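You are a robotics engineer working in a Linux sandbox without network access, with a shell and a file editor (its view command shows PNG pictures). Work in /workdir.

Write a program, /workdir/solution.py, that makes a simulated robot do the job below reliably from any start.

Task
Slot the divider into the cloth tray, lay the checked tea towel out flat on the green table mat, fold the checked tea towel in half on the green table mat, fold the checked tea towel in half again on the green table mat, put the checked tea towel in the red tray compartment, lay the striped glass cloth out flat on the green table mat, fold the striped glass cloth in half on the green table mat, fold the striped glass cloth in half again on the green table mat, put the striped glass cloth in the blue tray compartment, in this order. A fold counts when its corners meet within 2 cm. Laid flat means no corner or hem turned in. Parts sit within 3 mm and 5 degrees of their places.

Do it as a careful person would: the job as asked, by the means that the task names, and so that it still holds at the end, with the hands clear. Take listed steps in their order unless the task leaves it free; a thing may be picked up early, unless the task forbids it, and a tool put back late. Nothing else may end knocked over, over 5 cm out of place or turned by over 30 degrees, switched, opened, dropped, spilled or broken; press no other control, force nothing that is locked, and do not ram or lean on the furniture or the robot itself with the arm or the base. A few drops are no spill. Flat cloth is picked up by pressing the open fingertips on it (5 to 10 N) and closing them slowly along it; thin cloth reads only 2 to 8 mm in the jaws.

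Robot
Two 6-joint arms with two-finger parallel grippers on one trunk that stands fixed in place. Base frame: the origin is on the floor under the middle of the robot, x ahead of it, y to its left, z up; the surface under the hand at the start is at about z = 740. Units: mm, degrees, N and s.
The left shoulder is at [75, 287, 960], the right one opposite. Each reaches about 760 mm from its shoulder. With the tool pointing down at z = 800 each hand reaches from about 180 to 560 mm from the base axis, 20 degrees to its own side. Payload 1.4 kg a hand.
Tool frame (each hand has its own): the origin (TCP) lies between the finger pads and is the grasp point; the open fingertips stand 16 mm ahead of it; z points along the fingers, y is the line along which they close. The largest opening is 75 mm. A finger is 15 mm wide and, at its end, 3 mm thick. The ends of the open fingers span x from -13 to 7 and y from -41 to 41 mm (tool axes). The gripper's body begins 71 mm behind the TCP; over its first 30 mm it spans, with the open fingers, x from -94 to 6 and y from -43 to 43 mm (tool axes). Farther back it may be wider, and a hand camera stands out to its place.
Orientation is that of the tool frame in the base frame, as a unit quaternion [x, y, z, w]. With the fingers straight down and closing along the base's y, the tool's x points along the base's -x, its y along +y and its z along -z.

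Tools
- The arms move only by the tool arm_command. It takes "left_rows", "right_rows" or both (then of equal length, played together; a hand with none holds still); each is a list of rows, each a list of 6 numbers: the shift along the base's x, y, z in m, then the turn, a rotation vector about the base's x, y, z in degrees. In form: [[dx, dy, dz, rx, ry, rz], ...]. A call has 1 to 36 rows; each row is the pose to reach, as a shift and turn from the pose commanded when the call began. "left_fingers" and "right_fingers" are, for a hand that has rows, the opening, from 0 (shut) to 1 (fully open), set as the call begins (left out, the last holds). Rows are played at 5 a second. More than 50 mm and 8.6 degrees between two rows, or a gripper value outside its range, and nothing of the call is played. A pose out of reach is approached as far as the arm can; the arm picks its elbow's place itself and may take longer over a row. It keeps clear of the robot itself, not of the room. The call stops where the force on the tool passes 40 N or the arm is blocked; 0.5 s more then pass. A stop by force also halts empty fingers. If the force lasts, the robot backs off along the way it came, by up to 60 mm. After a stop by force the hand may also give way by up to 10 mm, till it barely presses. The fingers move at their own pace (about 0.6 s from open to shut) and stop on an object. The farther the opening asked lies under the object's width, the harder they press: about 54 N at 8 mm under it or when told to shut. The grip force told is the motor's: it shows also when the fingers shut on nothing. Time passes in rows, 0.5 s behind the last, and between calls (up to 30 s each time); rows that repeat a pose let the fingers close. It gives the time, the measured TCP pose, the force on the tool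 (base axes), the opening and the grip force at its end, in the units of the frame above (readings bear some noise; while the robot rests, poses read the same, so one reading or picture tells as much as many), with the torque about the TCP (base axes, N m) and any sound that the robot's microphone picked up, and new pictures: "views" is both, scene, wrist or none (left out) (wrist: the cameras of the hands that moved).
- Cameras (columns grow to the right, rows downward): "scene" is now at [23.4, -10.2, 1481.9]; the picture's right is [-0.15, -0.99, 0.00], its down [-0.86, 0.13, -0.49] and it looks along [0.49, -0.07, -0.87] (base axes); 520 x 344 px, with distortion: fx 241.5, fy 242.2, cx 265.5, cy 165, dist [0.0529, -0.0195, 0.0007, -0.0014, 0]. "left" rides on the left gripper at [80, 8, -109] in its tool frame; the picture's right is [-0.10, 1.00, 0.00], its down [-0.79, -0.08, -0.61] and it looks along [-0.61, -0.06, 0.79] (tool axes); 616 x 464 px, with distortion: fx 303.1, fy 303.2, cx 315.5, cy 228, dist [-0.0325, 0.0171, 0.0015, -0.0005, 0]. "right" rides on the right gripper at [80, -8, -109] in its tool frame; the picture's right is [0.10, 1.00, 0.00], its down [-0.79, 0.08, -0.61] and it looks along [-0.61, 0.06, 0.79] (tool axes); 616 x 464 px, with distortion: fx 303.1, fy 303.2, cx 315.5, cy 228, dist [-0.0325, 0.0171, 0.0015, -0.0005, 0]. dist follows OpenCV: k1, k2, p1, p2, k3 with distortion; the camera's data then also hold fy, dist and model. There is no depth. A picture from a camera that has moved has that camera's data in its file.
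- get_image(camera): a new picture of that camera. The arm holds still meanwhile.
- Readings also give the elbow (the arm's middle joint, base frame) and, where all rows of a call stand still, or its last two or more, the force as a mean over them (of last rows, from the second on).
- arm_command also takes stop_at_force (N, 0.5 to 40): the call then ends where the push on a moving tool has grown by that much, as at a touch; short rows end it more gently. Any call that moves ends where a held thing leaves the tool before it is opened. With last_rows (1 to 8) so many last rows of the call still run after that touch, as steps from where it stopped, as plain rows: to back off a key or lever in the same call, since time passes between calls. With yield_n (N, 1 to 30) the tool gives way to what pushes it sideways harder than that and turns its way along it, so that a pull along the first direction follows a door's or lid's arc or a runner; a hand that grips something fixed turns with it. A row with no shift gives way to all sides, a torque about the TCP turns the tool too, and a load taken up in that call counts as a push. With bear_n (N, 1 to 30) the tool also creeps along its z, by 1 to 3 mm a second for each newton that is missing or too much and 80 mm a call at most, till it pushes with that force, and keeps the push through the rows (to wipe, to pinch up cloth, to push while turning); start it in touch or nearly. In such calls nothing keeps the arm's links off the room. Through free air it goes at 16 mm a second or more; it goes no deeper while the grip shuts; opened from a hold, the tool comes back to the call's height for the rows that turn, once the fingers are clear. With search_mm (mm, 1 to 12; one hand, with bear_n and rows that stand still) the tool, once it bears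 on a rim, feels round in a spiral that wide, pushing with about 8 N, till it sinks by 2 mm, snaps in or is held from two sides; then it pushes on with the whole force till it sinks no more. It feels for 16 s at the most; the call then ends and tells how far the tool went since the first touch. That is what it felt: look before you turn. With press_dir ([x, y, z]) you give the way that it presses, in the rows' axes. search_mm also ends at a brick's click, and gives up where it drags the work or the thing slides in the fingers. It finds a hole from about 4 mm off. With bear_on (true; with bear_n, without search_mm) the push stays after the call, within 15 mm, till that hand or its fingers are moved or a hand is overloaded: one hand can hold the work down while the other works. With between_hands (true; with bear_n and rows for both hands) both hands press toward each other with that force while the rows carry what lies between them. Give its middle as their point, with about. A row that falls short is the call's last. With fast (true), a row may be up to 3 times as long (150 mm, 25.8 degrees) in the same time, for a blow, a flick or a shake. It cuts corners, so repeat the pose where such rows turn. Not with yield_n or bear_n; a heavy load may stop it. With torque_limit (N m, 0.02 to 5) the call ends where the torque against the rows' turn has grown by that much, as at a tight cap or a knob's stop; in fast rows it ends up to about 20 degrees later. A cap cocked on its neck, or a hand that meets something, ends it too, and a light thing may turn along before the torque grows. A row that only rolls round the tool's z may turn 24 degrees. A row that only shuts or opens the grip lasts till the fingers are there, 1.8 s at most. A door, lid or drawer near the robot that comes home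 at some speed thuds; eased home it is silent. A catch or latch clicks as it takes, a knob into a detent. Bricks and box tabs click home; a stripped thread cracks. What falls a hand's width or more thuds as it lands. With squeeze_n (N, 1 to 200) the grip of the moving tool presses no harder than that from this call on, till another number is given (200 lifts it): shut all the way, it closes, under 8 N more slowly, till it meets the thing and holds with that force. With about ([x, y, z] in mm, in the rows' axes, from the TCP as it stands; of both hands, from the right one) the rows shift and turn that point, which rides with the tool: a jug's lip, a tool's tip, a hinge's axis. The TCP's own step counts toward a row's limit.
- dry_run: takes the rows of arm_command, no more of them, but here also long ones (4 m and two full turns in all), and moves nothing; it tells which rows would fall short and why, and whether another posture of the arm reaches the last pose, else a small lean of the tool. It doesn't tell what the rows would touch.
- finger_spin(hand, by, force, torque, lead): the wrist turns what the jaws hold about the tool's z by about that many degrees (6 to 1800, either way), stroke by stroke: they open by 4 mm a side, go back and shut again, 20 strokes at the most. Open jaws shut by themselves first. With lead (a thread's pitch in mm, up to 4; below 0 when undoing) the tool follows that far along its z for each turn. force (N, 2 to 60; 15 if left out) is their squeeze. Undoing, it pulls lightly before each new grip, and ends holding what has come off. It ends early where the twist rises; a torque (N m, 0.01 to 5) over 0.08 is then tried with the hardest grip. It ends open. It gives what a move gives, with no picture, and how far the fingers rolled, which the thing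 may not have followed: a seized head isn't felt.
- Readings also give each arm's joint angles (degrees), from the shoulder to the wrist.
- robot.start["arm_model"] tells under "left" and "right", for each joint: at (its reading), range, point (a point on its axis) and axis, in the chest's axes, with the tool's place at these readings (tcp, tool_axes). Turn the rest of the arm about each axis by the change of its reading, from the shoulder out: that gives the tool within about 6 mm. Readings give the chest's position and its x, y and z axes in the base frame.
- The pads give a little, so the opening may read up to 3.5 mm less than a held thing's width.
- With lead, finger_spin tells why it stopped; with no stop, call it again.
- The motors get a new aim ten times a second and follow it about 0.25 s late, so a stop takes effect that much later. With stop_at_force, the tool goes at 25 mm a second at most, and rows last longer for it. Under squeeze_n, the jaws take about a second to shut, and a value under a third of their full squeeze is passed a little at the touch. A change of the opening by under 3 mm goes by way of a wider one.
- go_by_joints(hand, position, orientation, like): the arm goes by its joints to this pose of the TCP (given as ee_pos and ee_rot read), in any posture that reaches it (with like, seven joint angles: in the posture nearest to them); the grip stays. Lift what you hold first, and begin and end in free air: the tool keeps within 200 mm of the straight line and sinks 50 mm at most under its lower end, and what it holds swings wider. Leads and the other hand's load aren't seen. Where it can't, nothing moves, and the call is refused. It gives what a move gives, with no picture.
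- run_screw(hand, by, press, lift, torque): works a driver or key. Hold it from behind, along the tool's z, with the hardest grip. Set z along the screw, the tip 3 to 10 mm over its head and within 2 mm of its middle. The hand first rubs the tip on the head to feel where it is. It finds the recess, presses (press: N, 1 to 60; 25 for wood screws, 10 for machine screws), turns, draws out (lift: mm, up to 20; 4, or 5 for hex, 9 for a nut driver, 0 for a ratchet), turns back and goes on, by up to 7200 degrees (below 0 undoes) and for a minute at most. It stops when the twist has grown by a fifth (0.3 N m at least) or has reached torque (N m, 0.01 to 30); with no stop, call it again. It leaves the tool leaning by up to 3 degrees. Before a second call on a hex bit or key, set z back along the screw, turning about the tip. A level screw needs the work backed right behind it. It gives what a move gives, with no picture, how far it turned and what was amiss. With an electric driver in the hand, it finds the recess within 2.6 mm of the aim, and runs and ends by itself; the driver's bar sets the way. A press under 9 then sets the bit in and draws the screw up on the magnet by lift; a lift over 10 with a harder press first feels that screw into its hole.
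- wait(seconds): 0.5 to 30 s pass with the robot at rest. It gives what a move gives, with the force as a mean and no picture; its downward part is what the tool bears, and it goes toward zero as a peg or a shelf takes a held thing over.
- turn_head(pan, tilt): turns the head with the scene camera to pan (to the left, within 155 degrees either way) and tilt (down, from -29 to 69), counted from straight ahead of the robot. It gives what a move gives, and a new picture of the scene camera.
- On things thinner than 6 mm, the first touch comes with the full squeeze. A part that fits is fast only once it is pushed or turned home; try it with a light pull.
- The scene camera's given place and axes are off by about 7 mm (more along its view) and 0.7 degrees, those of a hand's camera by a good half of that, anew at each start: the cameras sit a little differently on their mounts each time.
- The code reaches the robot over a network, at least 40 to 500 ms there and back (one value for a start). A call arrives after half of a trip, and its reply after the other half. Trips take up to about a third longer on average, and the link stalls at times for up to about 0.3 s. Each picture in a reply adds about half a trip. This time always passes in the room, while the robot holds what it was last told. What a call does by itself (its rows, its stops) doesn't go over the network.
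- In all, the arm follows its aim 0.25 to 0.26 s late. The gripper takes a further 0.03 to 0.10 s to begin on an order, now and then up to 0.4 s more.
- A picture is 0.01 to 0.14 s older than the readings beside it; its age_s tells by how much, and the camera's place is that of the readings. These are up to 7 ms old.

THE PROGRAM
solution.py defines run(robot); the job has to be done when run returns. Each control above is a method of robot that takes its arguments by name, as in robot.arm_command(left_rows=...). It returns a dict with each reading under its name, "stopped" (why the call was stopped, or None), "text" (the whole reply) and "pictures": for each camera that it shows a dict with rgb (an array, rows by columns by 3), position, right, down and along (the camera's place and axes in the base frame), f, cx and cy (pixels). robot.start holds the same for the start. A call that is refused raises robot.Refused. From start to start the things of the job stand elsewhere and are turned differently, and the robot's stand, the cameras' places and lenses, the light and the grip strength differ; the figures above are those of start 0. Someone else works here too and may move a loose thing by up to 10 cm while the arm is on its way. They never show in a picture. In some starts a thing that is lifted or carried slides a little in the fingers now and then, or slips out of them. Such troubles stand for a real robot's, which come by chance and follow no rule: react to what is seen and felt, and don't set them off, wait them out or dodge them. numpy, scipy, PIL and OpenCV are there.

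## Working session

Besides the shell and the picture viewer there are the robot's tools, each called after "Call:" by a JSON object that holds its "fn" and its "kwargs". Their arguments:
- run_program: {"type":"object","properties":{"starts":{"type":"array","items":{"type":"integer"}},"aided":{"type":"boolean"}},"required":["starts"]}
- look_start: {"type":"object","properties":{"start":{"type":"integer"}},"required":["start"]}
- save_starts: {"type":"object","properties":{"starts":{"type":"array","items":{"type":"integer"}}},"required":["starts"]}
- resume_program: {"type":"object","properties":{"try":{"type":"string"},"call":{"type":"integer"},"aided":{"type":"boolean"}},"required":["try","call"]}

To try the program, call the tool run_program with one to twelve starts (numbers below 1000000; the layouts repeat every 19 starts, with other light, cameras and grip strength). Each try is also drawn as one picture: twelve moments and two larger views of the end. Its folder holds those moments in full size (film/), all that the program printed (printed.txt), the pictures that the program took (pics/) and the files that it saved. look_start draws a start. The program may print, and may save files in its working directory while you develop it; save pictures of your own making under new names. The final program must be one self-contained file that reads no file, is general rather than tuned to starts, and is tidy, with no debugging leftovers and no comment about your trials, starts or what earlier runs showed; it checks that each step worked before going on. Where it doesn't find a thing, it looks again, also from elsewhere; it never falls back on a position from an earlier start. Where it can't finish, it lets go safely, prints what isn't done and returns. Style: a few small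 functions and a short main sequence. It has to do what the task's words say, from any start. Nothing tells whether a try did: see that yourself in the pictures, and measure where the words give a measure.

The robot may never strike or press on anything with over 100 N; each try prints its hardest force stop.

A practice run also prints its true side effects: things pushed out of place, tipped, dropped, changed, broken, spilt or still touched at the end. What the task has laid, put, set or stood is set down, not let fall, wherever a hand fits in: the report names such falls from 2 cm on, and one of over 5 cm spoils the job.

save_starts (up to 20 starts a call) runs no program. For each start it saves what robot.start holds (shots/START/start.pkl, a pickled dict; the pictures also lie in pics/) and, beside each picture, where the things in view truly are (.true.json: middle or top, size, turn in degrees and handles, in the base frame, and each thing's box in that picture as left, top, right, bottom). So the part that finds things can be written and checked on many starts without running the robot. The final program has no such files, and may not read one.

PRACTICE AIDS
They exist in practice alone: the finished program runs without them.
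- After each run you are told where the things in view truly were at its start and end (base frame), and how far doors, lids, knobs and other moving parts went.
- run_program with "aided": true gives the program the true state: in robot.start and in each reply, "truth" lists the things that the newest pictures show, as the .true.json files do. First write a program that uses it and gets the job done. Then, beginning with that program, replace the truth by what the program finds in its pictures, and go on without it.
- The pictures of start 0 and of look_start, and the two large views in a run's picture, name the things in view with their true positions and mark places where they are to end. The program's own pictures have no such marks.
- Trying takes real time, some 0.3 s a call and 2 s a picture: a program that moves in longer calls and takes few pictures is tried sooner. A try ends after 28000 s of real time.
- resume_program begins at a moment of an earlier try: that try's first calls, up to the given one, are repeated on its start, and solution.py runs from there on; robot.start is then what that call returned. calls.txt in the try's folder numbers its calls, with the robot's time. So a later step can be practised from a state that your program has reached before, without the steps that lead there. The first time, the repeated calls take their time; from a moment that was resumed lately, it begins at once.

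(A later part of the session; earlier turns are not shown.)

Call:
{"fn": "run_program", "kwargs": {"starts": [209,210,211,212,213,215,217,219,221,223,225,227]}}

```text
start 209: the program ran to its end; ended at 1516 s after 700 calls; force stops 2, the hardest at 40 N; side effects: none; picture: runs/085_start209/film.png
truly, at the start (base frame, mm): cloth tray middle [504.0, -421.0, 760.0], turned -90.0 degrees; tray divider middle [436.0, -261.0, 766.0], turned 0.0 degrees; checked tea towel middle [607.0, 301.0, 754.0]; green table mat top [575.0, -30.0, 741.0], turned -90.0 degrees; red tray compartment top [602.0, -421.0, 746.0], turned -90.0 degrees; striped glass cloth middle [398.0, 305.0, 750.0]; blue tray compartment top [406.0, -421.0, 746.0], turned -90.0 degrees; lemon curd jar middle [385.0, -660.0, 766.0], turned -90.0 degrees; plum jam jar middle [375.0, -755.0, 766.0], turned -90.0 degrees; shortbread box middle [505.0, -660.0, 756.0], turned 3.0 degrees; fudge box middle [490.0, -750.0, 755.0], turned -4.0 degrees
truly, at the end (base frame, mm): cloth tray middle [504.0, -421.0, 760.0], turned -90.0 degrees; tray divider middle [411.0, 143.0, 748.0], turned -29.0 degrees; checked tea towel middle [458.0, -48.0, 744.0]; green table mat top [575.0, -30.0, 741.0], turned -90.0 degrees; red tray compartment top [602.0, -421.0, 746.0], turned -90.0 degrees; striped glass cloth middle [398.0, 303.0, 750.0]; blue tray compartment top [406.0, -421.0, 746.0], turned -90.0 degrees; lemon curd jar middle [385.0, -660.0, 766.0], turned -90.0 degrees; plum jam jar middle [375.0, -755.0, 766.0], turned -90.0 degrees; shortbread box middle [505.0, -660.0, 756.0], turned 3.0 degrees; fudge box middle [490.0, -750.0, 755.0], turned -4.0 degrees
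hang: the fingers catch too little cloth
hang: the fingers catch too little cloth
hang: stopped in row 3 (left hand): the force on the tool passed its limit at 40 N (the readings are from after the stop); the commanded pose is now the measured one
hang: the fingers catch too little cloth
hang: stopped in row 3 (left hand): the force on the tool passed its limit at 40 N (the readings are from after the stop); the commanded pose is now the measured one
Not done: the checked tea towel, the striped glass cloth (it would not lie flat).

start 210: the program ran to its end; ended at 760 s after 391 calls; force stops 0; side effects: none; picture: runs/085_start210/film.png
truly, at the start (base frame, mm): cloth tray middle [502.0, -422.0, 760.0], turned -91.0 degrees; tray divider middle [465.0, -266.0, 766.0], turned -2.0 degrees; checked tea towel middle [607.0, 301.0, 754.0]; green table mat top [575.0, -30.0, 741.0], turned -90.0 degrees; red tray compartment top [600.0, -423.0, 746.0], turned -91.0 degrees; striped glass cloth middle [397.0, 305.0, 750.0]; blue tray compartment top [404.0, -420.0, 746.0], turned -91.0 degrees; lemon curd jar middle [385.0, -660.0, 766.0], turned -90.0 degrees; plum jam jar middle [375.0, -755.0, 766.0], turned -90.0 degrees; shortbread box middle [505.0, -660.0, 756.0], turned 3.0 degrees; fudge box middle [490.0, -750.0, 755.0], turned -4.0 degrees
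truly, at the end (base frame, mm): cloth tray middle [503.0, -422.0, 760.0], turned -91.0 degrees; tray divider middle [501.0, -270.0, 748.0], turned -1.0 degrees; checked tea towel middle [601.0, -416.0, 751.0]; green table mat top [575.0, -30.0, 741.0], turned -90.0 degrees; red tray compartment top [601.0, -423.0, 746.0], turned -91.0 degrees; striped glass cloth middle [396.0, 302.0, 750.0]; blue tray compartment top [405.0, -420.0, 746.0], turned -91.0 degrees; lemon curd jar middle [385.0, -660.0, 766.0], turned -90.0 degrees; plum jam jar middle [375.0, -755.0, 766.0], turned -90.0 degrees; shortbread box middle [505.0, -660.0, 756.0], turned 3.0 degrees; fudge box middle [490.0, -750.0, 755.0], turned -4.0 degrees
truly, parts that move: brown carton left top flap turns from 90 (shut) to 0 (open) degrees: 0 at the start, 0 to 0 on the way, 0 at the end; brown carton left wall turns from 90 (shut) to 0 (open) degrees: 2 at the start, 2 to 2 on the way, 2 at the end
hang: the fingers catch too little cloth
Not done: the checked tea towel, the striped glass cloth (it is not all in its compartment).

start 211: the program ran to its end; ended at 791 s after 438 calls; force stops 1, the hardest at 92 N; side effects: striped cloth on the floor; picture: runs/085_start211/film.png
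truly, at the start (base frame, mm): cloth tray middle [505.0, -430.0, 760.0], turned -90.0 degrees; tray divider middle [456.0, -263.0, 766.0], turned 2.0 degrees; checked tea towel middle [607.0, 301.0, 754.0]; green table mat top [575.0, -30.0, 741.0], turned -90.0 degrees; red tray compartment top [603.0, -430.0, 746.0], turned -90.0 degrees; striped glass cloth middle [397.0, 305.0, 750.0]; blue tray compartment top [407.0, -430.0, 746.0], turned -90.0 degrees; lemon curd jar middle [385.0, -660.0, 766.0], turned -90.0 degrees; shortbread box middle [505.0, -660.0, 756.0], turned 3.0 degrees; plum jam jar middle [375.0, -755.0, 766.0], turned -90.0 degrees; fudge box middle [490.0, -750.0, 755.0], turned -4.0 degrees; brown carton left bottom flap middle [400.0, -905.0, 748.0], turned to 0.0 degrees (shut 90.0, open 0.0)
truly, at the end (base frame, mm): cloth tray middle [508.0, -451.0, 760.0], turned -93.0 degrees; tray divider middle [499.0, -300.0, 747.0], turned -3.0 degrees; checked tea towel middle [604.0, -450.0, 752.0]; green table mat top [575.0, -30.0, 741.0], turned -90.0 degrees; red tray compartment top [606.0, -456.0, 746.0], turned -93.0 degrees; striped glass cloth middle [284.0, 288.0, 10.0]; blue tray compartment top [411.0, -446.0, 746.0], turned -93.0 degrees; lemon curd jar middle [385.0, -660.0, 766.0], turned -90.0 degrees; plum jam jar middle [375.0, -755.0, 766.0], turned -90.0 degrees; shortbread box middle [505.0, -660.0, 756.0], turned 3.0 degrees; fudge box middle [490.0, -750.0, 755.0], turned -4.0 degrees
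truly, parts that move: brown carton left bottom flap turns from 90 (shut) to 0 (open) degrees: 0 at the start, 0 to 0 on the way, 0 at the end; brown carton left top flap turns from 90 (shut) to 0 (open) degrees: 0 at the start, 0 to 0 on the way, 0 at the end; brown carton left wall turns from 90 (shut) to 0 (open) degrees: 2 at the start, 2 to 2 on the way, 2 at the end
turn_round: stopped in row 20 (right hand): the force on the tool passed its limit at 92 N (the readings are from after the stop); the commanded pose is now the measured one
Not done: the checked tea towel, the striped glass cloth (it is not all in its compartment).

start 212: the program ran to its end; ended at 474 s after 243 calls; force stops 0; side effects: none; picture: runs/085_start212/film.png
truly, at the start (base frame, mm): cloth tray middle [505.0, -430.0, 760.0], turned -90.0 degrees; tray divider middle [501.0, -266.0, 766.0], turned -2.0 degrees; checked tea towel middle [607.0, 301.0, 754.0]; green table mat top [575.0, -30.0, 741.0], turned -90.0 degrees; red tray compartment top [603.0, -430.0, 746.0], turned -90.0 degrees; striped glass cloth middle [397.0, 305.0, 750.0]; blue tray compartment top [407.0, -430.0, 746.0], turned -90.0 degrees; lemon curd jar middle [385.0, -660.0, 766.0], turned -90.0 degrees; plum jam jar middle [375.0, -755.0, 766.0], turned -90.0 degrees; shortbread box middle [505.0, -660.0, 756.0], turned 3.0 degrees
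truly, at the end (base frame, mm): cloth tray middle [505.0, -430.0, 760.0], turned -90.0 degrees; tray divider middle [499.0, -283.0, 764.0], turned 0.0 degrees; checked tea towel middle [615.0, -423.0, 752.0]; green table mat top [575.0, -30.0, 741.0], turned -90.0 degrees; red tray compartment top [603.0, -430.0, 746.0], turned -90.0 degrees; striped glass cloth middle [398.0, 302.0, 750.0]; blue tray compartment top [407.0, -430.0, 746.0], turned -90.0 degrees; lemon curd jar middle [385.0, -660.0, 766.0], turned -90.0 degrees; plum jam jar middle [375.0, -755.0, 766.0], turned -90.0 degrees; shortbread box middle [505.0, -660.0, 756.0], turned 3.0 degrees; fudge box middle [490.0, -750.0, 755.0], turned -4.0 degrees
truly, parts that move: brown carton left top flap turns from 90 (shut) to 0 (open) degrees: 0 at the start, 0 to 0 on the way, 0 at the end; brown carton left wall turns from 90 (shut) to 0 (open) degrees: 2 at the start, 2 to 2 on the way, 2 at the end
Not done: the checked tea towel, the striped glass cloth (it is not all in its compartment).

start 213: the program ran to its end; ended at 540 s after 289 calls; force stops 0; side effects: none; picture: runs/085_start213/film.png
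truly, at the start (base frame, mm): cloth tray middle [499.0, -427.0, 760.0], turned -89.0 degrees; tray divider middle [570.0, -261.0, 766.0], turned -1.0 degrees; checked tea towel middle [607.0, 301.0, 754.0]; green table mat top [575.0, -30.0, 741.0], turned -90.0 degrees; red tray compartment top [597.0, -425.0, 746.0], turned -89.0 degrees; striped glass cloth middle [397.0, 305.0, 750.0]; blue tray compartment top [401.0, -428.0, 746.0], turned -89.0 degrees; lemon curd jar middle [385.0, -660.0, 766.0], turned -90.0 degrees; plum jam jar middle [375.0, -755.0, 766.0], turned -90.0 degrees; shortbread box middle [505.0, -660.0, 756.0], turned 3.0 degrees; fudge box middle [490.0, -750.0, 755.0], turned -4.0 degrees; brown carton left bottom flap middle [400.0, -905.0, 748.0], turned to 0.0 degrees (shut 90.0, open 0.0)
truly, at the end (base frame, mm): cloth tray middle [499.0, -427.0, 760.0], turned -89.0 degrees; tray divider middle [493.0, -223.0, 748.0], turned -10.0 degrees; checked tea towel middle [470.0, -15.0, 744.0]; green table mat top [575.0, -30.0, 741.0], turned -90.0 degrees; red tray compartment top [597.0, -425.0, 746.0], turned -89.0 degrees; striped glass cloth middle [399.0, 304.0, 750.0]; blue tray compartment top [401.0, -428.0, 746.0], turned -89.0 degrees; lemon curd jar middle [385.0, -660.0, 766.0], turned -90.0 degrees; plum jam jar middle [375.0, -755.0, 766.0], turned -90.0 degrees; shortbread box middle [505.0, -660.0, 756.0], turned 3.0 degrees; fudge box middle [490.0, -750.0, 755.0], turned -4.0 degrees
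truly, parts that move: brown carton left bottom flap turns from 90 (shut) to 0 (open) degrees: 0 at the start, 0 to 0 on the way, 0 at the end
hang: the fingers catch too little cloth
hang: the fingers catch too little cloth
Not done: the checked tea towel, the striped glass cloth (it would not lie flat).

start 215: the program ran to its end; ended at 606 s after 299 calls; force stops 0; side effects: none; picture: runs/085_start215/film.png
truly, at the start (base frame, mm): cloth tray middle [505.0, -422.0, 760.0], turned -91.0 degrees; tray divider middle [475.0, -267.0, 766.0], turned 0.0 degrees; checked tea towel middle [607.0, 301.0, 754.0]; green table mat top [575.0, -30.0, 741.0], turned -90.0 degrees; red tray compartment top [603.0, -424.0, 746.0], turned -91.0 degrees; striped glass cloth middle [398.0, 305.0, 750.0]; blue tray compartment top [407.0, -419.0, 746.0], turned -91.0 degrees; lemon curd jar middle [385.0, -660.0, 766.0], turned -90.0 degrees; plum jam jar middle [375.0, -755.0, 766.0], turned -90.0 degrees; shortbread box middle [505.0, -660.0, 756.0], turned 3.0 degrees; fudge box middle [490.0, -750.0, 755.0], turned -4.0 degrees; brown carton left bottom flap middle [400.0, -905.0, 748.0], turned to 0.0 degrees (shut 90.0, open 0.0)
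truly, at the end (base frame, mm): cloth tray middle [505.0, -423.0, 760.0], turned -91.0 degrees; tray divider middle [617.0, -498.0, 774.0], turned -14.0 degrees; checked tea towel middle [598.0, -90.0, 747.0]; green table mat top [575.0, -30.0, 741.0], turned -90.0 degrees; red tray compartment top [603.0, -425.0, 746.0], turned -91.0 degrees; striped glass cloth middle [397.0, 303.0, 751.0]; blue tray compartment top [407.0, -420.0, 746.0], turned -91.0 degrees; lemon curd jar middle [385.0, -660.0, 766.0], turned -90.0 degrees; plum jam jar middle [375.0, -755.0, 766.0], turned -90.0 degrees; shortbread box middle [505.0, -660.0, 756.0], turned 3.0 degrees; fudge box middle [490.0, -750.0, 755.0], turned -4.0 degrees
truly, parts that move: brown carton left bottom flap turns from 90 (shut) to 0 (open) degrees: 0 at the start, 0 to 0 on the way, 0 at the end; brown carton left top flap turns from 90 (shut) to 0 (open) degrees: 0 at the start, 0 to 0 on the way, 0 at the end; brown carton left wall turns from 90 (shut) to 0 (open) degrees: 2 at the start, 2 to 2 on the way, 2 at the end
fold: a corner has slipped
draw_in: the fingers catch only some of the layers
Not done: the checked tea towel, the striped glass cloth (it is not all in its compartment).

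start 217: the program ran to its end; ended at 483 s after 262 calls; force stops 0; side effects: none; picture: runs/085_start217/film.png
truly, at the start (base frame, mm): cloth tray middle [573.0, -420.0, 760.0], turned -90.0 degrees; tray divider middle [467.0, -271.0, 766.0], turned 0.0 degrees; checked tea towel middle [607.0, 301.0, 754.0]; green table mat top [575.0, -30.0, 741.0], turned -90.0 degrees; red tray compartment top [671.0, -420.0, 746.0], turned -90.0 degrees; striped glass cloth middle [397.0, 305.0, 750.0]; blue tray compartment top [475.0, -421.0, 746.0], turned -90.0 degrees; lemon curd jar middle [385.0, -660.0, 766.0], turned -90.0 degrees; plum jam jar middle [375.0, -755.0, 766.0], turned -90.0 degrees; shortbread box middle [505.0, -660.0, 756.0], turned 3.0 degrees; fudge box middle [490.0, -750.0, 755.0], turned -4.0 degrees
truly, at the end (base frame, mm): cloth tray middle [574.0, -420.0, 760.0], turned -90.0 degrees; tray divider middle [469.0, -238.0, 748.0], turned -2.0 degrees; checked tea towel middle [686.0, -424.0, 755.0]; green table mat top [575.0, -30.0, 741.0], turned -90.0 degrees; red tray compartment top [672.0, -420.0, 746.0], turned -90.0 degrees; striped glass cloth middle [399.0, 303.0, 750.0]; blue tray compartment top [476.0, -421.0, 746.0], turned -90.0 degrees; lemon curd jar middle [385.0, -660.0, 766.0], turned -90.0 degrees; plum jam jar middle [375.0, -755.0, 766.0], turned -90.0 degrees; shortbread box middle [505.0, -660.0, 756.0], turned 3.0 degrees; fudge box middle [490.0, -750.0, 755.0], turned -4.0 degrees
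truly, parts that move: brown carton left top flap turns from 90 (shut) to 0 (open) degrees: 0 at the start, 0 to 0 on the way, 0 at the end; brown carton left wall turns from 90 (shut) to 0 (open) degrees: 2 at the start, 2 to 2 on the way, 2 at the end
Not done: the checked tea towel, the striped glass cloth (it is not all in its compartment).

start 219: the program ran to its end; ended at 775 s after 401 calls; force stops 2, the hardest at 40 N; side effects: checked towel on the floor; picture: runs/085_start219/film.png
truly, at the start (base frame, mm): cloth tray middle [544.0, -428.0, 760.0], turned -89.0 degrees; tray divider middle [487.0, -264.0, 766.0], turned 3.0 degrees; checked tea towel middle [607.0, 301.0, 754.0]; green table mat top [575.0, -30.0, 741.0], turned -90.0 degrees; red tray compartment top [642.0, -427.0, 746.0], turned -89.0 degrees; striped glass cloth middle [398.0, 305.0, 750.0]; blue tray compartment top [446.0, -430.0, 746.0], turned -89.0 degrees; lemon curd jar middle [385.0, -660.0, 766.0], turned -90.0 degrees; plum jam jar middle [375.0, -755.0, 766.0], turned -90.0 degrees; shortbread box middle [505.0, -660.0, 756.0], turned 3.0 degrees; fudge box middle [490.0, -750.0, 755.0], turned -4.0 degrees; brown carton left bottom flap middle [400.0, -905.0, 748.0], turned to 0.0 degrees (shut 90.0, open 0.0)
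truly, at the end (base frame, mm): cloth tray middle [544.0, -428.0, 760.0], turned -89.0 degrees; tray divider middle [396.0, 82.0, 748.0], turned 104.0 degrees; checked tea towel middle [288.0, -46.0, 16.0]; green table mat top [575.0, -30.0, 741.0], turned -90.0 degrees; red tray compartment top [642.0, -427.0, 746.0], turned -89.0 degrees; striped glass cloth middle [404.0, 305.0, 750.0]; blue tray compartment top [446.0, -430.0, 746.0], turned -89.0 degrees; lemon curd jar middle [385.0, -660.0, 766.0], turned -90.0 degrees; plum jam jar middle [375.0, -755.0, 766.0], turned -90.0 degrees; shortbread box middle [505.0, -660.0, 756.0], turned 3.0 degrees; fudge box middle [490.0, -750.0, 755.0], turned -4.0 degrees
truly, parts that move: brown carton left bottom flap turns from 90 (shut) to 0 (open) degrees: 0 at the start, 0 to 0 on the way, 0 at the end
hang: the fingers catch too little cloth
smooth: stopped in row 8 (right hand): the force on the tool passed its limit at 40 N (the readings are from after the stop); the commanded pose is now the measured one
hang: the fingers catch too little cloth
smooth: stopped in row 9 (right hand): the force on the tool passed its limit at 40 N (the readings are from after the stop); the commanded pose is now the measured one
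hang: out of reach
hang: the fingers catch too little cloth
Not done: the checked tea towel, the striped glass cloth (it would not lie flat).

start 221: the program ran to its end; ended at 644 s after 306 calls; force stops 0; side effects: none; picture: runs/085_start221/film.png
truly, at the start (base frame, mm): cloth tray middle [505.0, -430.0, 760.0], turned -90.0 degrees; tray divider middle [456.0, -270.0, 766.0], turned 3.0 degrees; checked tea towel middle [607.0, 301.0, 754.0]; green table mat top [575.0, -30.0, 741.0], turned -90.0 degrees; red tray compartment top [603.0, -430.0, 746.0], turned -90.0 degrees; striped glass cloth middle [398.0, 305.0, 750.0]; blue tray compartment top [407.0, -430.0, 746.0], turned -90.0 degrees
truly, at the end (base frame, mm): cloth tray middle [505.0, -430.0, 760.0], turned -90.0 degrees; tray divider middle [445.0, -203.0, 748.0], turned 11.0 degrees; checked tea towel middle [628.0, -427.0, 756.0]; green table mat top [575.0, -30.0, 741.0], turned -90.0 degrees; red tray compartment top [603.0, -430.0, 746.0], turned -90.0 degrees; striped glass cloth middle [397.0, 300.0, 750.0]; blue tray compartment top [407.0, -430.0, 746.0], turned -90.0 degrees; lemon curd jar middle [385.0, -660.0, 766.0], turned -90.0 degrees; plum jam jar middle [375.0, -755.0, 766.0], turned -90.0 degrees; shortbread box middle [505.0, -660.0, 756.0], turned 3.0 degrees; fudge box middle [490.0, -750.0, 755.0], turned -4.0 degrees
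truly, parts that move: brown carton left top flap turns from 90 (shut) to 0 (open) degrees: 0 at the start, 0 to 0 on the way, 0 at the end; brown carton left wall turns from 90 (shut) to 0 (open) degrees: 2 at the start, 2 to 2 on the way, 2 at the end; brown carton front top flap turns from 90 (shut) to 0 (open) degrees: 0 at the start, 0 to 0 on the way, 0 at the end
smooth: stopped in row 12 (left hand): the arm was blocked (arm near the other arm); the commanded pose is now the measured one
draw_in: the fingers catch only some of the layers
draw_in: the fingers catch only some of the layers
Not done: the checked tea towel, the striped glass cloth (it is not all in its compartment).

start 223: the program ran to its end; ended at 753 s after 371 calls; force stops 1, the hardest at 40 N; side effects: none; picture: runs/085_start223/film.png
truly, at the start (base frame, mm): cloth tray middle [529.0, -422.0, 760.0], turned -92.0 degrees; tray divider middle [475.0, -267.0, 766.0], turned 0.0 degrees; checked tea towel middle [607.0, 301.0, 754.0]; green table mat top [575.0, -30.0, 741.0], turned -90.0 degrees; red tray compartment top [627.0, -425.0, 746.0], turned -92.0 degrees; striped glass cloth middle [398.0, 305.0, 750.0]; blue tray compartment top [431.0, -419.0, 746.0], turned -92.0 degrees; lemon curd jar middle [385.0, -660.0, 766.0], turned -90.0 degrees; plum jam jar middle [375.0, -755.0, 766.0], turned -90.0 degrees; shortbread box middle [505.0, -660.0, 756.0], turned 3.0 degrees; fudge box middle [490.0, -750.0, 755.0], turned -4.0 degrees
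truly, at the end (base frame, mm): cloth tray middle [529.0, -423.0, 760.0], turned -92.0 degrees; tray divider middle [494.0, -219.0, 748.0], turned -4.0 degrees; checked tea towel middle [463.0, 14.0, 754.0]; green table mat top [575.0, -30.0, 741.0], turned -90.0 degrees; red tray compartment top [627.0, -426.0, 746.0], turned -92.0 degrees; striped glass cloth middle [401.0, 297.0, 749.0]; blue tray compartment top [431.0, -419.0, 746.0], turned -92.0 degrees; lemon curd jar middle [385.0, -660.0, 766.0], turned -90.0 degrees; plum jam jar middle [375.0, -755.0, 766.0], turned -90.0 degrees; shortbread box middle [505.0, -660.0, 756.0], turned 3.0 degrees; fudge box middle [490.0, -750.0, 755.0], turned -4.0 degrees
smooth: stopped in row 14 (right hand): the force on the tool passed its limit at 40 N (the readings are from after the stop); the commanded pose is now the measured one
hang: the fingers catch too little cloth
hang: the fingers hold no cloth
smooth: out of reach
smooth: out of reach
smooth: out of reach
smooth: out of reach
hang: out of reach
smooth: out of reach
smooth: out of reach
smooth: out of reach
smooth: out of reach
hang: out of reach
smooth: out of reach
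smooth: out of reach
smooth: out of reach
smooth: out of reach
hang: out of reach
smooth: stopped in row 12 (left hand): the arm was blocked (arm near the other arm); the commanded pose is now the measured one
smooth: out of reach
smooth: out of reach
smooth: stopped in row 9 (left hand): the arm was blocked (arm near the other arm); the commanded pose is now the measured one
hang: out of reach
smooth: stopped in row 1 (left hand): the arm was blocked (arm near the other arm); the commanded pose is now the measured one
Not done: the checked tea towel, the striped glass cloth (it would not lie flat).

start 225: the program ran to its end; ended at 884 s after 423 calls; force stops 0; side effects: checked towel on the floor; picture: runs/085_start225/film.png
truly, at the start (base frame, mm): cloth tray middle [505.0, -430.0, 760.0], turned -90.0 degrees; tray divider middle [450.0, -275.0, 766.0], turned 1.0 degrees; checked tea towel middle [607.0, 301.0, 754.0]; green table mat top [575.0, -30.0, 741.0], turned -90.0 degrees; red tray compartment top [603.0, -430.0, 746.0], turned -90.0 degrees; striped glass cloth middle [398.0, 305.0, 750.0]; blue tray compartment top [407.0, -430.0, 746.0], turned -90.0 degrees; lemon curd jar middle [385.0, -660.0, 766.0], turned -90.0 degrees; plum jam jar middle [375.0, -755.0, 766.0], turned -90.0 degrees; shortbread box middle [505.0, -660.0, 756.0], turned 3.0 degrees; fudge box middle [490.0, -750.0, 755.0], turned -4.0 degrees
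truly, at the end (base frame, mm): cloth tray middle [505.0, -430.0, 760.0], turned -90.0 degrees; tray divider middle [524.0, -113.0, 748.0], turned 4.0 degrees; checked tea towel middle [248.0, -57.0, 25.0]; green table mat top [575.0, -30.0, 741.0], turned -90.0 degrees; red tray compartment top [603.0, -430.0, 746.0], turned -90.0 degrees; striped glass cloth middle [398.0, 303.0, 750.0]; blue tray compartment top [407.0, -430.0, 746.0], turned -90.0 degrees; lemon curd jar middle [385.0, -660.0, 766.0], turned -90.0 degrees; plum jam jar middle [375.0, -755.0, 766.0], turned -90.0 degrees; shortbread box middle [505.0, -660.0, 756.0], turned 3.0 degrees; fudge box middle [490.0, -750.0, 755.0], turned -4.0 degrees
hang: out of reach
smooth: out of reach
hang: out of reach
smooth: out of reach
hang: out of reach
smooth: stopped in row 16 (left hand): the arm was blocked (arm near the other arm); the commanded pose is now the measured one
smooth: out of reach
smooth: stopped in row 16 (left hand): the arm was blocked (arm near the other arm); the commanded pose is now the measured one
hang: out of reach
smooth: out of reach
smooth: stopped in row 16 (left hand): the arm was blocked (arm near the other arm); the commanded pose is now the measured one
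smooth: out of reach
smooth: stopped in row 1 (left hand): the arm was blocked (arm near the other arm); the commanded pose is now the measured one
hang: a spot on the cloth is out of reach
smooth: stopped in row 1 (left hand): the arm was blocked (arm near the other arm); the commanded pose is now the measured one
smooth: stopped in row 1 (left hand): the arm was blocked (arm near the other arm); the commanded pose is now the measured one
smooth: stopped in row 16 (left hand): the arm was blocked (arm near the other arm); the commanded pose is now the measured one
Not done: the checked tea towel, the striped glass cloth (it would not lie flat).

start 227: the program ran to its end; ended at 705 s after 377 calls; force stops 0; side effects: none; picture: runs/085_start227/film.png
truly, at the start (base frame, mm): cloth tray middle [505.0, -430.0, 760.0], turned -90.0 degrees; tray divider middle [538.0, -266.0, 766.0], turned -1.0 degrees; checked tea towel middle [607.0, 301.0, 754.0]; green table mat top [575.0, -30.0, 741.0], turned -90.0 degrees; red tray compartment top [603.0, -430.0, 746.0], turned -90.0 degrees; striped glass cloth middle [398.0, 305.0, 750.0]; blue tray compartment top [407.0, -430.0, 746.0], turned -90.0 degrees; lemon curd jar middle [385.0, -660.0, 766.0], turned -90.0 degrees; plum jam jar middle [375.0, -755.0, 766.0], turned -90.0 degrees; shortbread box middle [505.0, -660.0, 756.0], turned 3.0 degrees; fudge box middle [490.0, -750.0, 755.0], turned -4.0 degrees
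truly, at the end (base frame, mm): cloth tray middle [505.0, -430.0, 760.0], turned -90.0 degrees; tray divider middle [538.0, -283.0, 765.0], turned 0.0 degrees; checked tea towel middle [590.0, -423.0, 753.0]; green table mat top [575.0, -30.0, 741.0], turned -90.0 degrees; red tray compartment top [603.0, -430.0, 746.0], turned -90.0 degrees; striped glass cloth middle [399.0, 302.0, 750.0]; blue tray compartment top [407.0, -430.0, 746.0], turned -90.0 degrees; lemon curd jar middle [385.0, -660.0, 766.0], turned -90.0 degrees; plum jam jar middle [375.0, -755.0, 766.0], turned -90.0 degrees; shortbread box middle [505.0, -660.0, 756.0], turned 3.0 degrees; fudge box middle [490.0, -750.0, 755.0], turned -4.0 degrees
truly, parts that move: brown carton left top flap turns from 90 (shut) to 0 (open) degrees: 0 at the start, 0 to 0 on the way, 0 at the end; brown carton left wall turns from 90 (shut) to 0 (open) degrees: 2 at the start, 2 to 2 on the way, 2 at the end
fold: out of reach
smooth: stopped in row 12 (left hand): the arm was blocked (arm near the other arm); the commanded pose is now the measured one
smooth: stopped in row 12 (left hand): the arm was blocked (arm near the other arm); the commanded pose is now the measured one
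smooth: stopped in row 12 (left hand): the arm was blocked (arm near the other arm); the commanded pose is now the measured one
Not done: the checked tea towel, the striped glass cloth (it is not all in its compartment).
```

```bash
cd /workdir; python3 dev/sheet.py 085 top:1:0.8 top:2:0.8 turned:0:0.9 spread:0:0.9; for d in runs/085*; do echo ${d##*start} $(grep -m1 TAG $d/log.txt | awk '{print $4}') flat@$(grep -m1 "MARK flatred" $d/log.txt | awk '{print $2}') n=$(sed '/MARK flatred/q' $d/log.txt | grep -c "flat?") $(grep -E "FOLD (turned|spread)" $d/log.txt | head -3| sed -E 's/.*FOLD (\w+).*out \[[^]]*\] \[ *([0-9]+).*/\1 \2/'); done
```

```text
209 s0.7 flat@156s] n=5 turned 292 turned 236 spread 301
210 s0.88 flat@432s] n=21 turned 228 spread 292 spread 200
211 s0.88 flat@160s] n=6 turned 221 spread 310 spread 309
212 s0.7 flat@147s] n=4 turned 257 spread 305
213 s0.7 flat@ n=28
215 s0.88 flat@156s] n=4 turned 267 spread 306
217 s0.7 flat@192s] n=7 turned 306
219 s0.88 flat@149s] n=6 turned 278 spread 283 spread 291
221 s0.88 flat@164s] n=4 turned 284 spread 303 spread 204
223 s0.88 flat@264s] n=12 turned 320 spread 322
225 s0.7 flat@152s] n=4 turned 277 spread 306
227 s0.7 flat@151s] n=5 turned 255 spread 307 turned 267
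```

View /workdir/v.png

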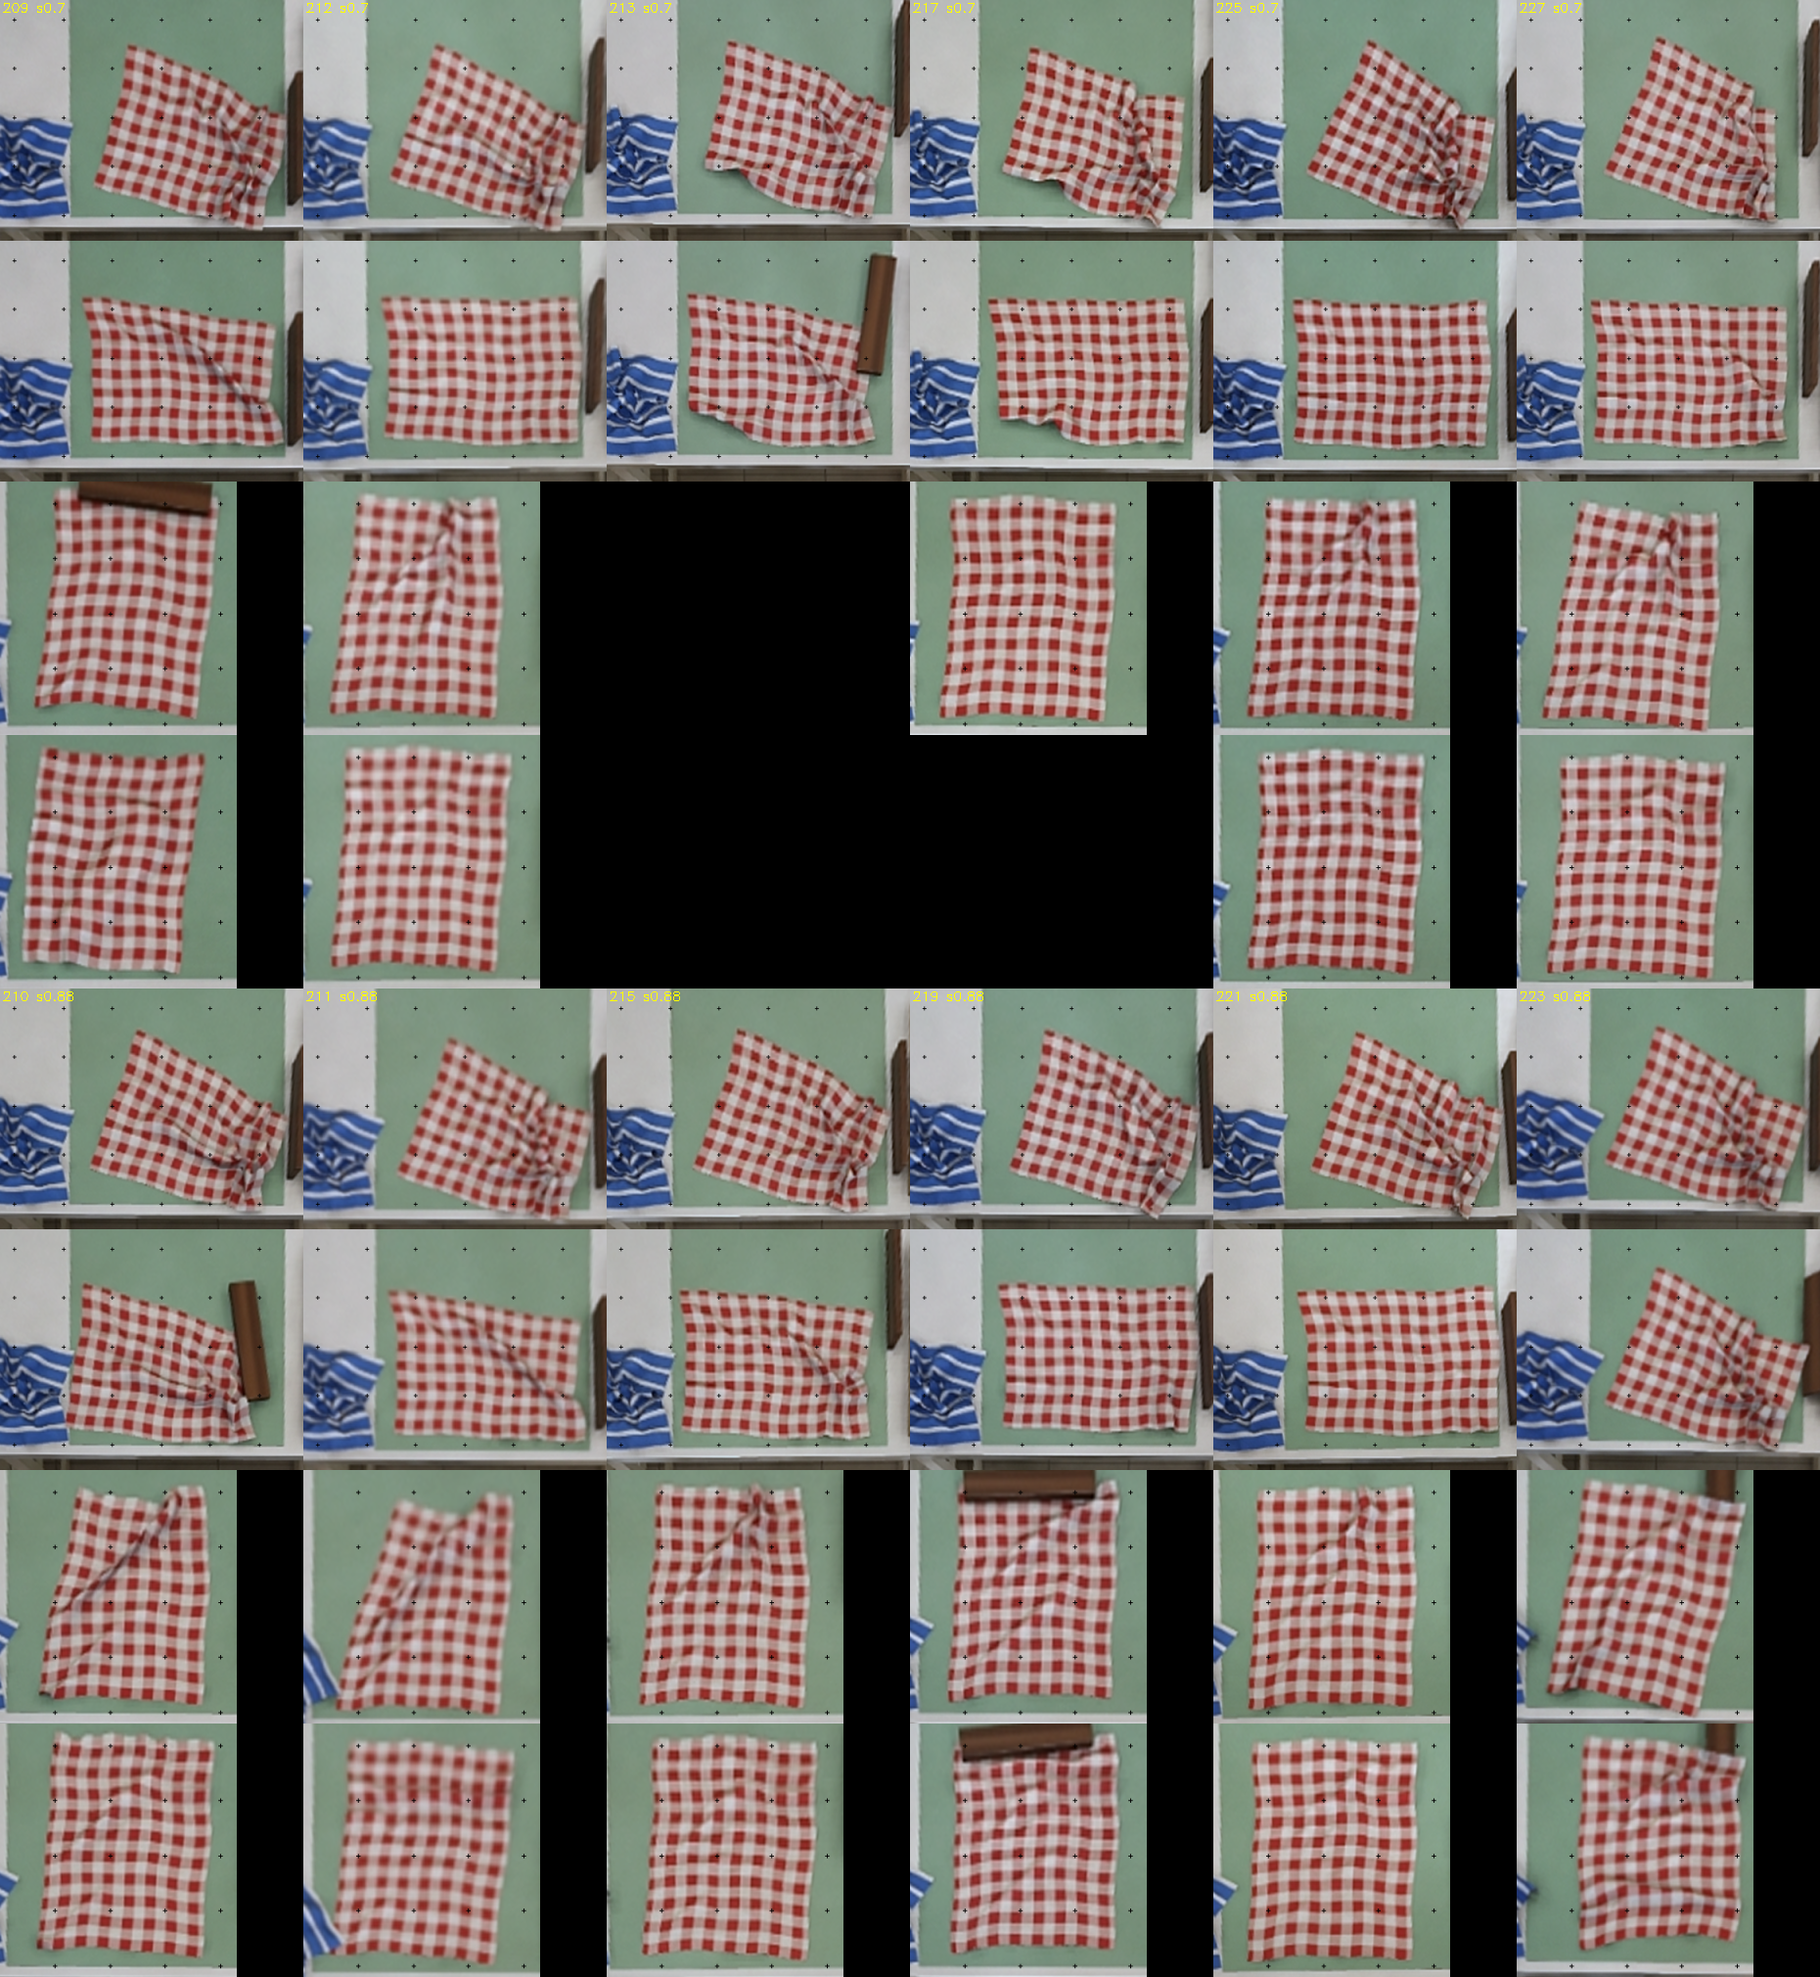

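```bash
cd /workdir; for s in 211 215 225 227 221; do echo "== $s"; grep -E "FOLD|MISHAP|TROUBLE|JUT |SCOOP|GRIP|CORNER|EDGE|stopped|out of reach" runs/085_start$s/log.txt | grep -v TEDGE | head -19 | sed -E 's/\.[0-9]?([] ])/\1/g; s/  */ /g; s/\[ /[/g; s/ \]/]/g' | cut -c1-135; done
```

```text
== 211
[87 143s] see.park |l [324 355 958] e[0 0 0] Fz-0 w7 t-0 |r [324 -357 968] e[0 0 0] Fz1 w7 t-0 stopped in row 11 (right hand): the arm 
[87 143s] ! ['stopped in row 11 (right hand): the arm was blocked; the commanded pose is now the measured one']
[105 182s] FOLD turned area 0.87 [81 81 7 7] out [9 10] [221 394 306 405] [500 -24] -3.02
[114 199s] FOLD spread area 1.01 [7 19 14 6] out [7 9] [310 396 284 391] [509 -17] -5.07
[122 210s] FOLD spread area 1.01 [11 19 13 4] out [8 9] [309 393 286 395] [509 -14] -6.6
[137 234s] JUT 15.35 [268 101] [547 140]
[137 234s] JUT 23 [269 -127] [546 -168]
[138 234s] GRIP left (40, 0)
[139 234s] GRIP right (40, 0)
[150 251s] SCOOP [1.8, 2]
[152 258s] CORNER [-19 -7] [-0 -11 7]
[153 258s] CORNER [-20 8] [-2 10 5]
[160 267s] FOLD half area 1.04 [7 24 24 7] out [7 12] [306 206 273 191] [437 -9] 0.97
[250 466s] turn_round |l [486 192 767] e[0 0 0] Fz0 w7 t1 |r [563 -248 767] e[0 0 0] Fz4 w7 t-3 stopped in row 20 (right hand): the for
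[250 466s] ! ['stopped in row 20 (right hand): the force on the tool passed its limit at 92 N (the readings are from after the stop); t
[250 466s] MISHAP turn_round stopped in row 20 (right hand): the force on the tool passed its limit at 92 N (the readings are from afte
[252 468s] ! ['right hand out of reach, approached as far as the arm can: row 1 (row 1: joint 3 at its end (1 is at the shoulder); shor
[255 471s] FOLD turned area 0.98 [90 90 86 86] out [3 73] [400 257 396 310] [448 -3] 8.06
[287 539s] FOLD turned area 1.04 [4 8 8 3] out [12 8] [303 396 294 402] [512 -13] -2.7
== 215
[89 179s] FOLD turned area 0.98 [23 14 6 23] out [9 5] [267 408 300 394] [511 -18] -2.42
[98 200s] FOLD spread area 1.01 [9 9 6 6] out [8 7] [306 388 304 399] [516 -24] -2.79
[106 214s] JUT 15.46 [272 129] [550 154]
[106 214s] JUT 20 [277 -126] [560 -151]
[107 214s] GRIP left (40, 0)
[108 214s] GRIP right (40, 0)
[119 238s] SCOOP [1.5, 1]
[121 245s] CORNER [2 -18] [1 -2 4]
[122 245s] CORNER [-9 -4] [0 0 1]
[129 258s] FOLD half area 1.05 [4 1 3 4] out [8 7] [299 204 300 211] [457 -9] -1.39
[145 299s] FOLD hturned area 1.05 [7 7 3 3] out [7 8] [197 299 199 302] [454 -7] -2.79
[154 315s] JUT 18.32 [273 55] [556 74]
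[154 315s] JUT 15.58 [276 -95] [564 -122]
[155 315s] GRIP left (40, 0)
[158 315s] GRIP right (52, -5)
[169 337s] SCOOP [1.6, 0]
[172 343s] MISHAP fold a corner has slipped
[189 384s] JUT 21.78 [273 57] [559 85]
[189 384s] JUT 20.65 [276 -94] [562 -122]
== 225
[89 175s] FOLD turned area 0.97 [17 17 6 11] out [6 6] [277 403 305 392] [509 -21] -2.33
[98 195s] FOLD spread area 1.00 [10 10 5 4] out [7 6] [306 395 304 390] [512 -24] -2.82
[106 210s] JUT 19.25 [272 121] [546 148]
[106 210s] JUT 17 [273 -133] [553 -157]
[107 210s] GRIP left (40, 0)
[108 210s] GRIP right (40, 0)
[119 232s] SCOOP [1.7, 1]
[121 238s] CORNER [-8 -12] [2 -0 1]
[122 238s] CORNER [-10 -3] [-0 1 0]
[129 251s] FOLD half area 1.05 [4 4 4 4] out [6 10] [311 198 298 199] [451 -13] 0.65
[145 292s] FOLD hturned area 1.06 [3 3 5 5] out [13 7] [202 312 194 304] [459 -13] -2.56
[161 322s] JUT 21.42 [272 47] [563 57]
[161 322s] JUT 17.66 [273 -100] [559 -144]
[162 322s] GRIP left (40, 0)
[163 322s] GRIP right (40, 0)
[174 343s] SCOOP [1.7, 2]
[176 348s] CORNER [-15 -12] [-0 -1 1]
[177 348s] CORNER [-12 -3] [0 0 0]
[184 360s] FOLD quarter area 1.17 [4 0 10 10] out [29 7] [179 159 202 160] [479 -50] 1.0
== 227
[96 172s] FOLD turned area 0.94 [26 26 15 21] out [4 6] [255 407 307 384] [494 -16] -5.76
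[105 191s] FOLD spread area 1.00 [9 9 5 6] out [8 5] [307 398 306 394] [502 -18] -3.46
[141 254s] JUT 24.12 [271 128] [540 162]
[141 254s] JUT 10 [275 -127] [559 -144]
[142 254s] GRIP left (40, 0)
[144 254s] GRIP right (46, 0)
[146 263s] ! ["right hand out of reach, approached as far as the arm can: row 1 (row 1: the arm would meet the robot's body; short by 5
[147 264s] ! ["right hand out of reach, approached as far as the arm can: row 1 (row 1: the arm would meet the robot's body; short by 8
[148 265s] ! ["right hand out of reach, approached as far as the arm can: row 1 (row 1: the arm would meet the robot's body; short by 1
[148 265s] MISHAP fold out of reach
[150 271s] ! ['left hand out of reach, approached as far as the arm can: row 5 (row 5: joint 6 at its end (1 is at the shoulder); short
[151 272s] ! ['left hand out of reach, approached as far as the arm can: row 1 (row 1: joint 6 at its end (1 is at the shoulder); short
[152 273s] ! ['left hand out of reach, approached as far as the arm can: row 1 (row 1: joint 6 at its end (1 is at the shoulder); short
[153 274s] ! ['left hand out of reach, approached as far as the arm can: row 1 (row 1: joint 6 at its end (1 is at the shoulder); short
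[154 275s] ! ['left hand out of reach, approached as far as the arm can: row 1 (row 1: joint 6 at its end (1 is at the shoulder); short
[155 276s] ! ['left hand out of reach, approached as far as the arm can: row 1 (row 1: joint 6 at its end (1 is at the shoulder); short
[156 277s] ! ['left hand out of reach, approached as far as the arm can: row 1 (row 1: joint 6 at its end (1 is at the shoulder); short
[157 278s] ! ['left hand out of reach, approached as far as the arm can: row 1 (row 1: joint 6 at its end (1 is at the shoulder); short
[158 279s] ! ['left hand out of reach, approached as far as the arm can: row 1 (row 1: joint 6 at its end (1 is at the shoulder); short
== 221
[89 187s] FOLD turned area 0.98 [15 15 8 8] out [7 5] [284 394 300 392] [508 -16] -0.44
[98 209s] FOLD spread area 1.00 [8 8 6 6] out [7 5] [303 400 298 388] [510 -16] -1.11
[113 239s] JUT 20.56 [269 119] [545 145]
[113 239s] JUT 16.75 [273 -133] [549 -157]
[114 239s] GRIP left (40, 0)
[115 239s] GRIP right (40, 0)
[117 249s] ! ["left hand out of reach, approached as far as the arm can: row 5 (row 5: the arm would meet the robot's body; short by 5 
[127 264s] SCOOP [1.8, 1]
[129 271s] CORNER [-33 8] [-0 -3 7]
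[130 271s] CORNER [-17 18] [-1 4 2]
[139 287s] FOLD half area 0.98 [7 14 14 7] out [4 4] [288 190 299 200] [433 1] 3.94
[155 329s] FOLD hturned area 1.00 [8 8 11 11] out [6 3] [203 288 184 306] [458 -21] -1.5
[158 336s] touch |l [325 113 852] e[0 0 0] Fz1 w7 t-0 |r [325 -137 855] e[0 0 0] Fz-0 w8 t0 stopped in row 12 (left hand): the arm was 
[158 336s] ! ['left hand out of reach, approached as far as the arm can: row 12 (row 12: the arm would meet the other arm; short by 19 
[158 336s] MISHAP smooth stopped in row 12 (left hand): the arm was blocked (arm near the other arm); the commanded pose is now the mea
[164 346s] FOLD spread area 1.00 [7 7 12 12] out [6 3] [204 288 187 299] [458 -21] -1.39
[172 362s] JUT 20.12 [270 37] [540 65]
[172 362s] JUT 19.68 [273 -102] [558 -137]
[173 362s] GRIP left (40, 0)
```

```bash
cd /workdir; python3 dev/sheet.py 085 half:0:0.6 hcl:0:1.05 hcr:0:1.05 hturned:0:0.62 quarter:0:0.62 corner:0:1.05
```

```text
(no output)
```

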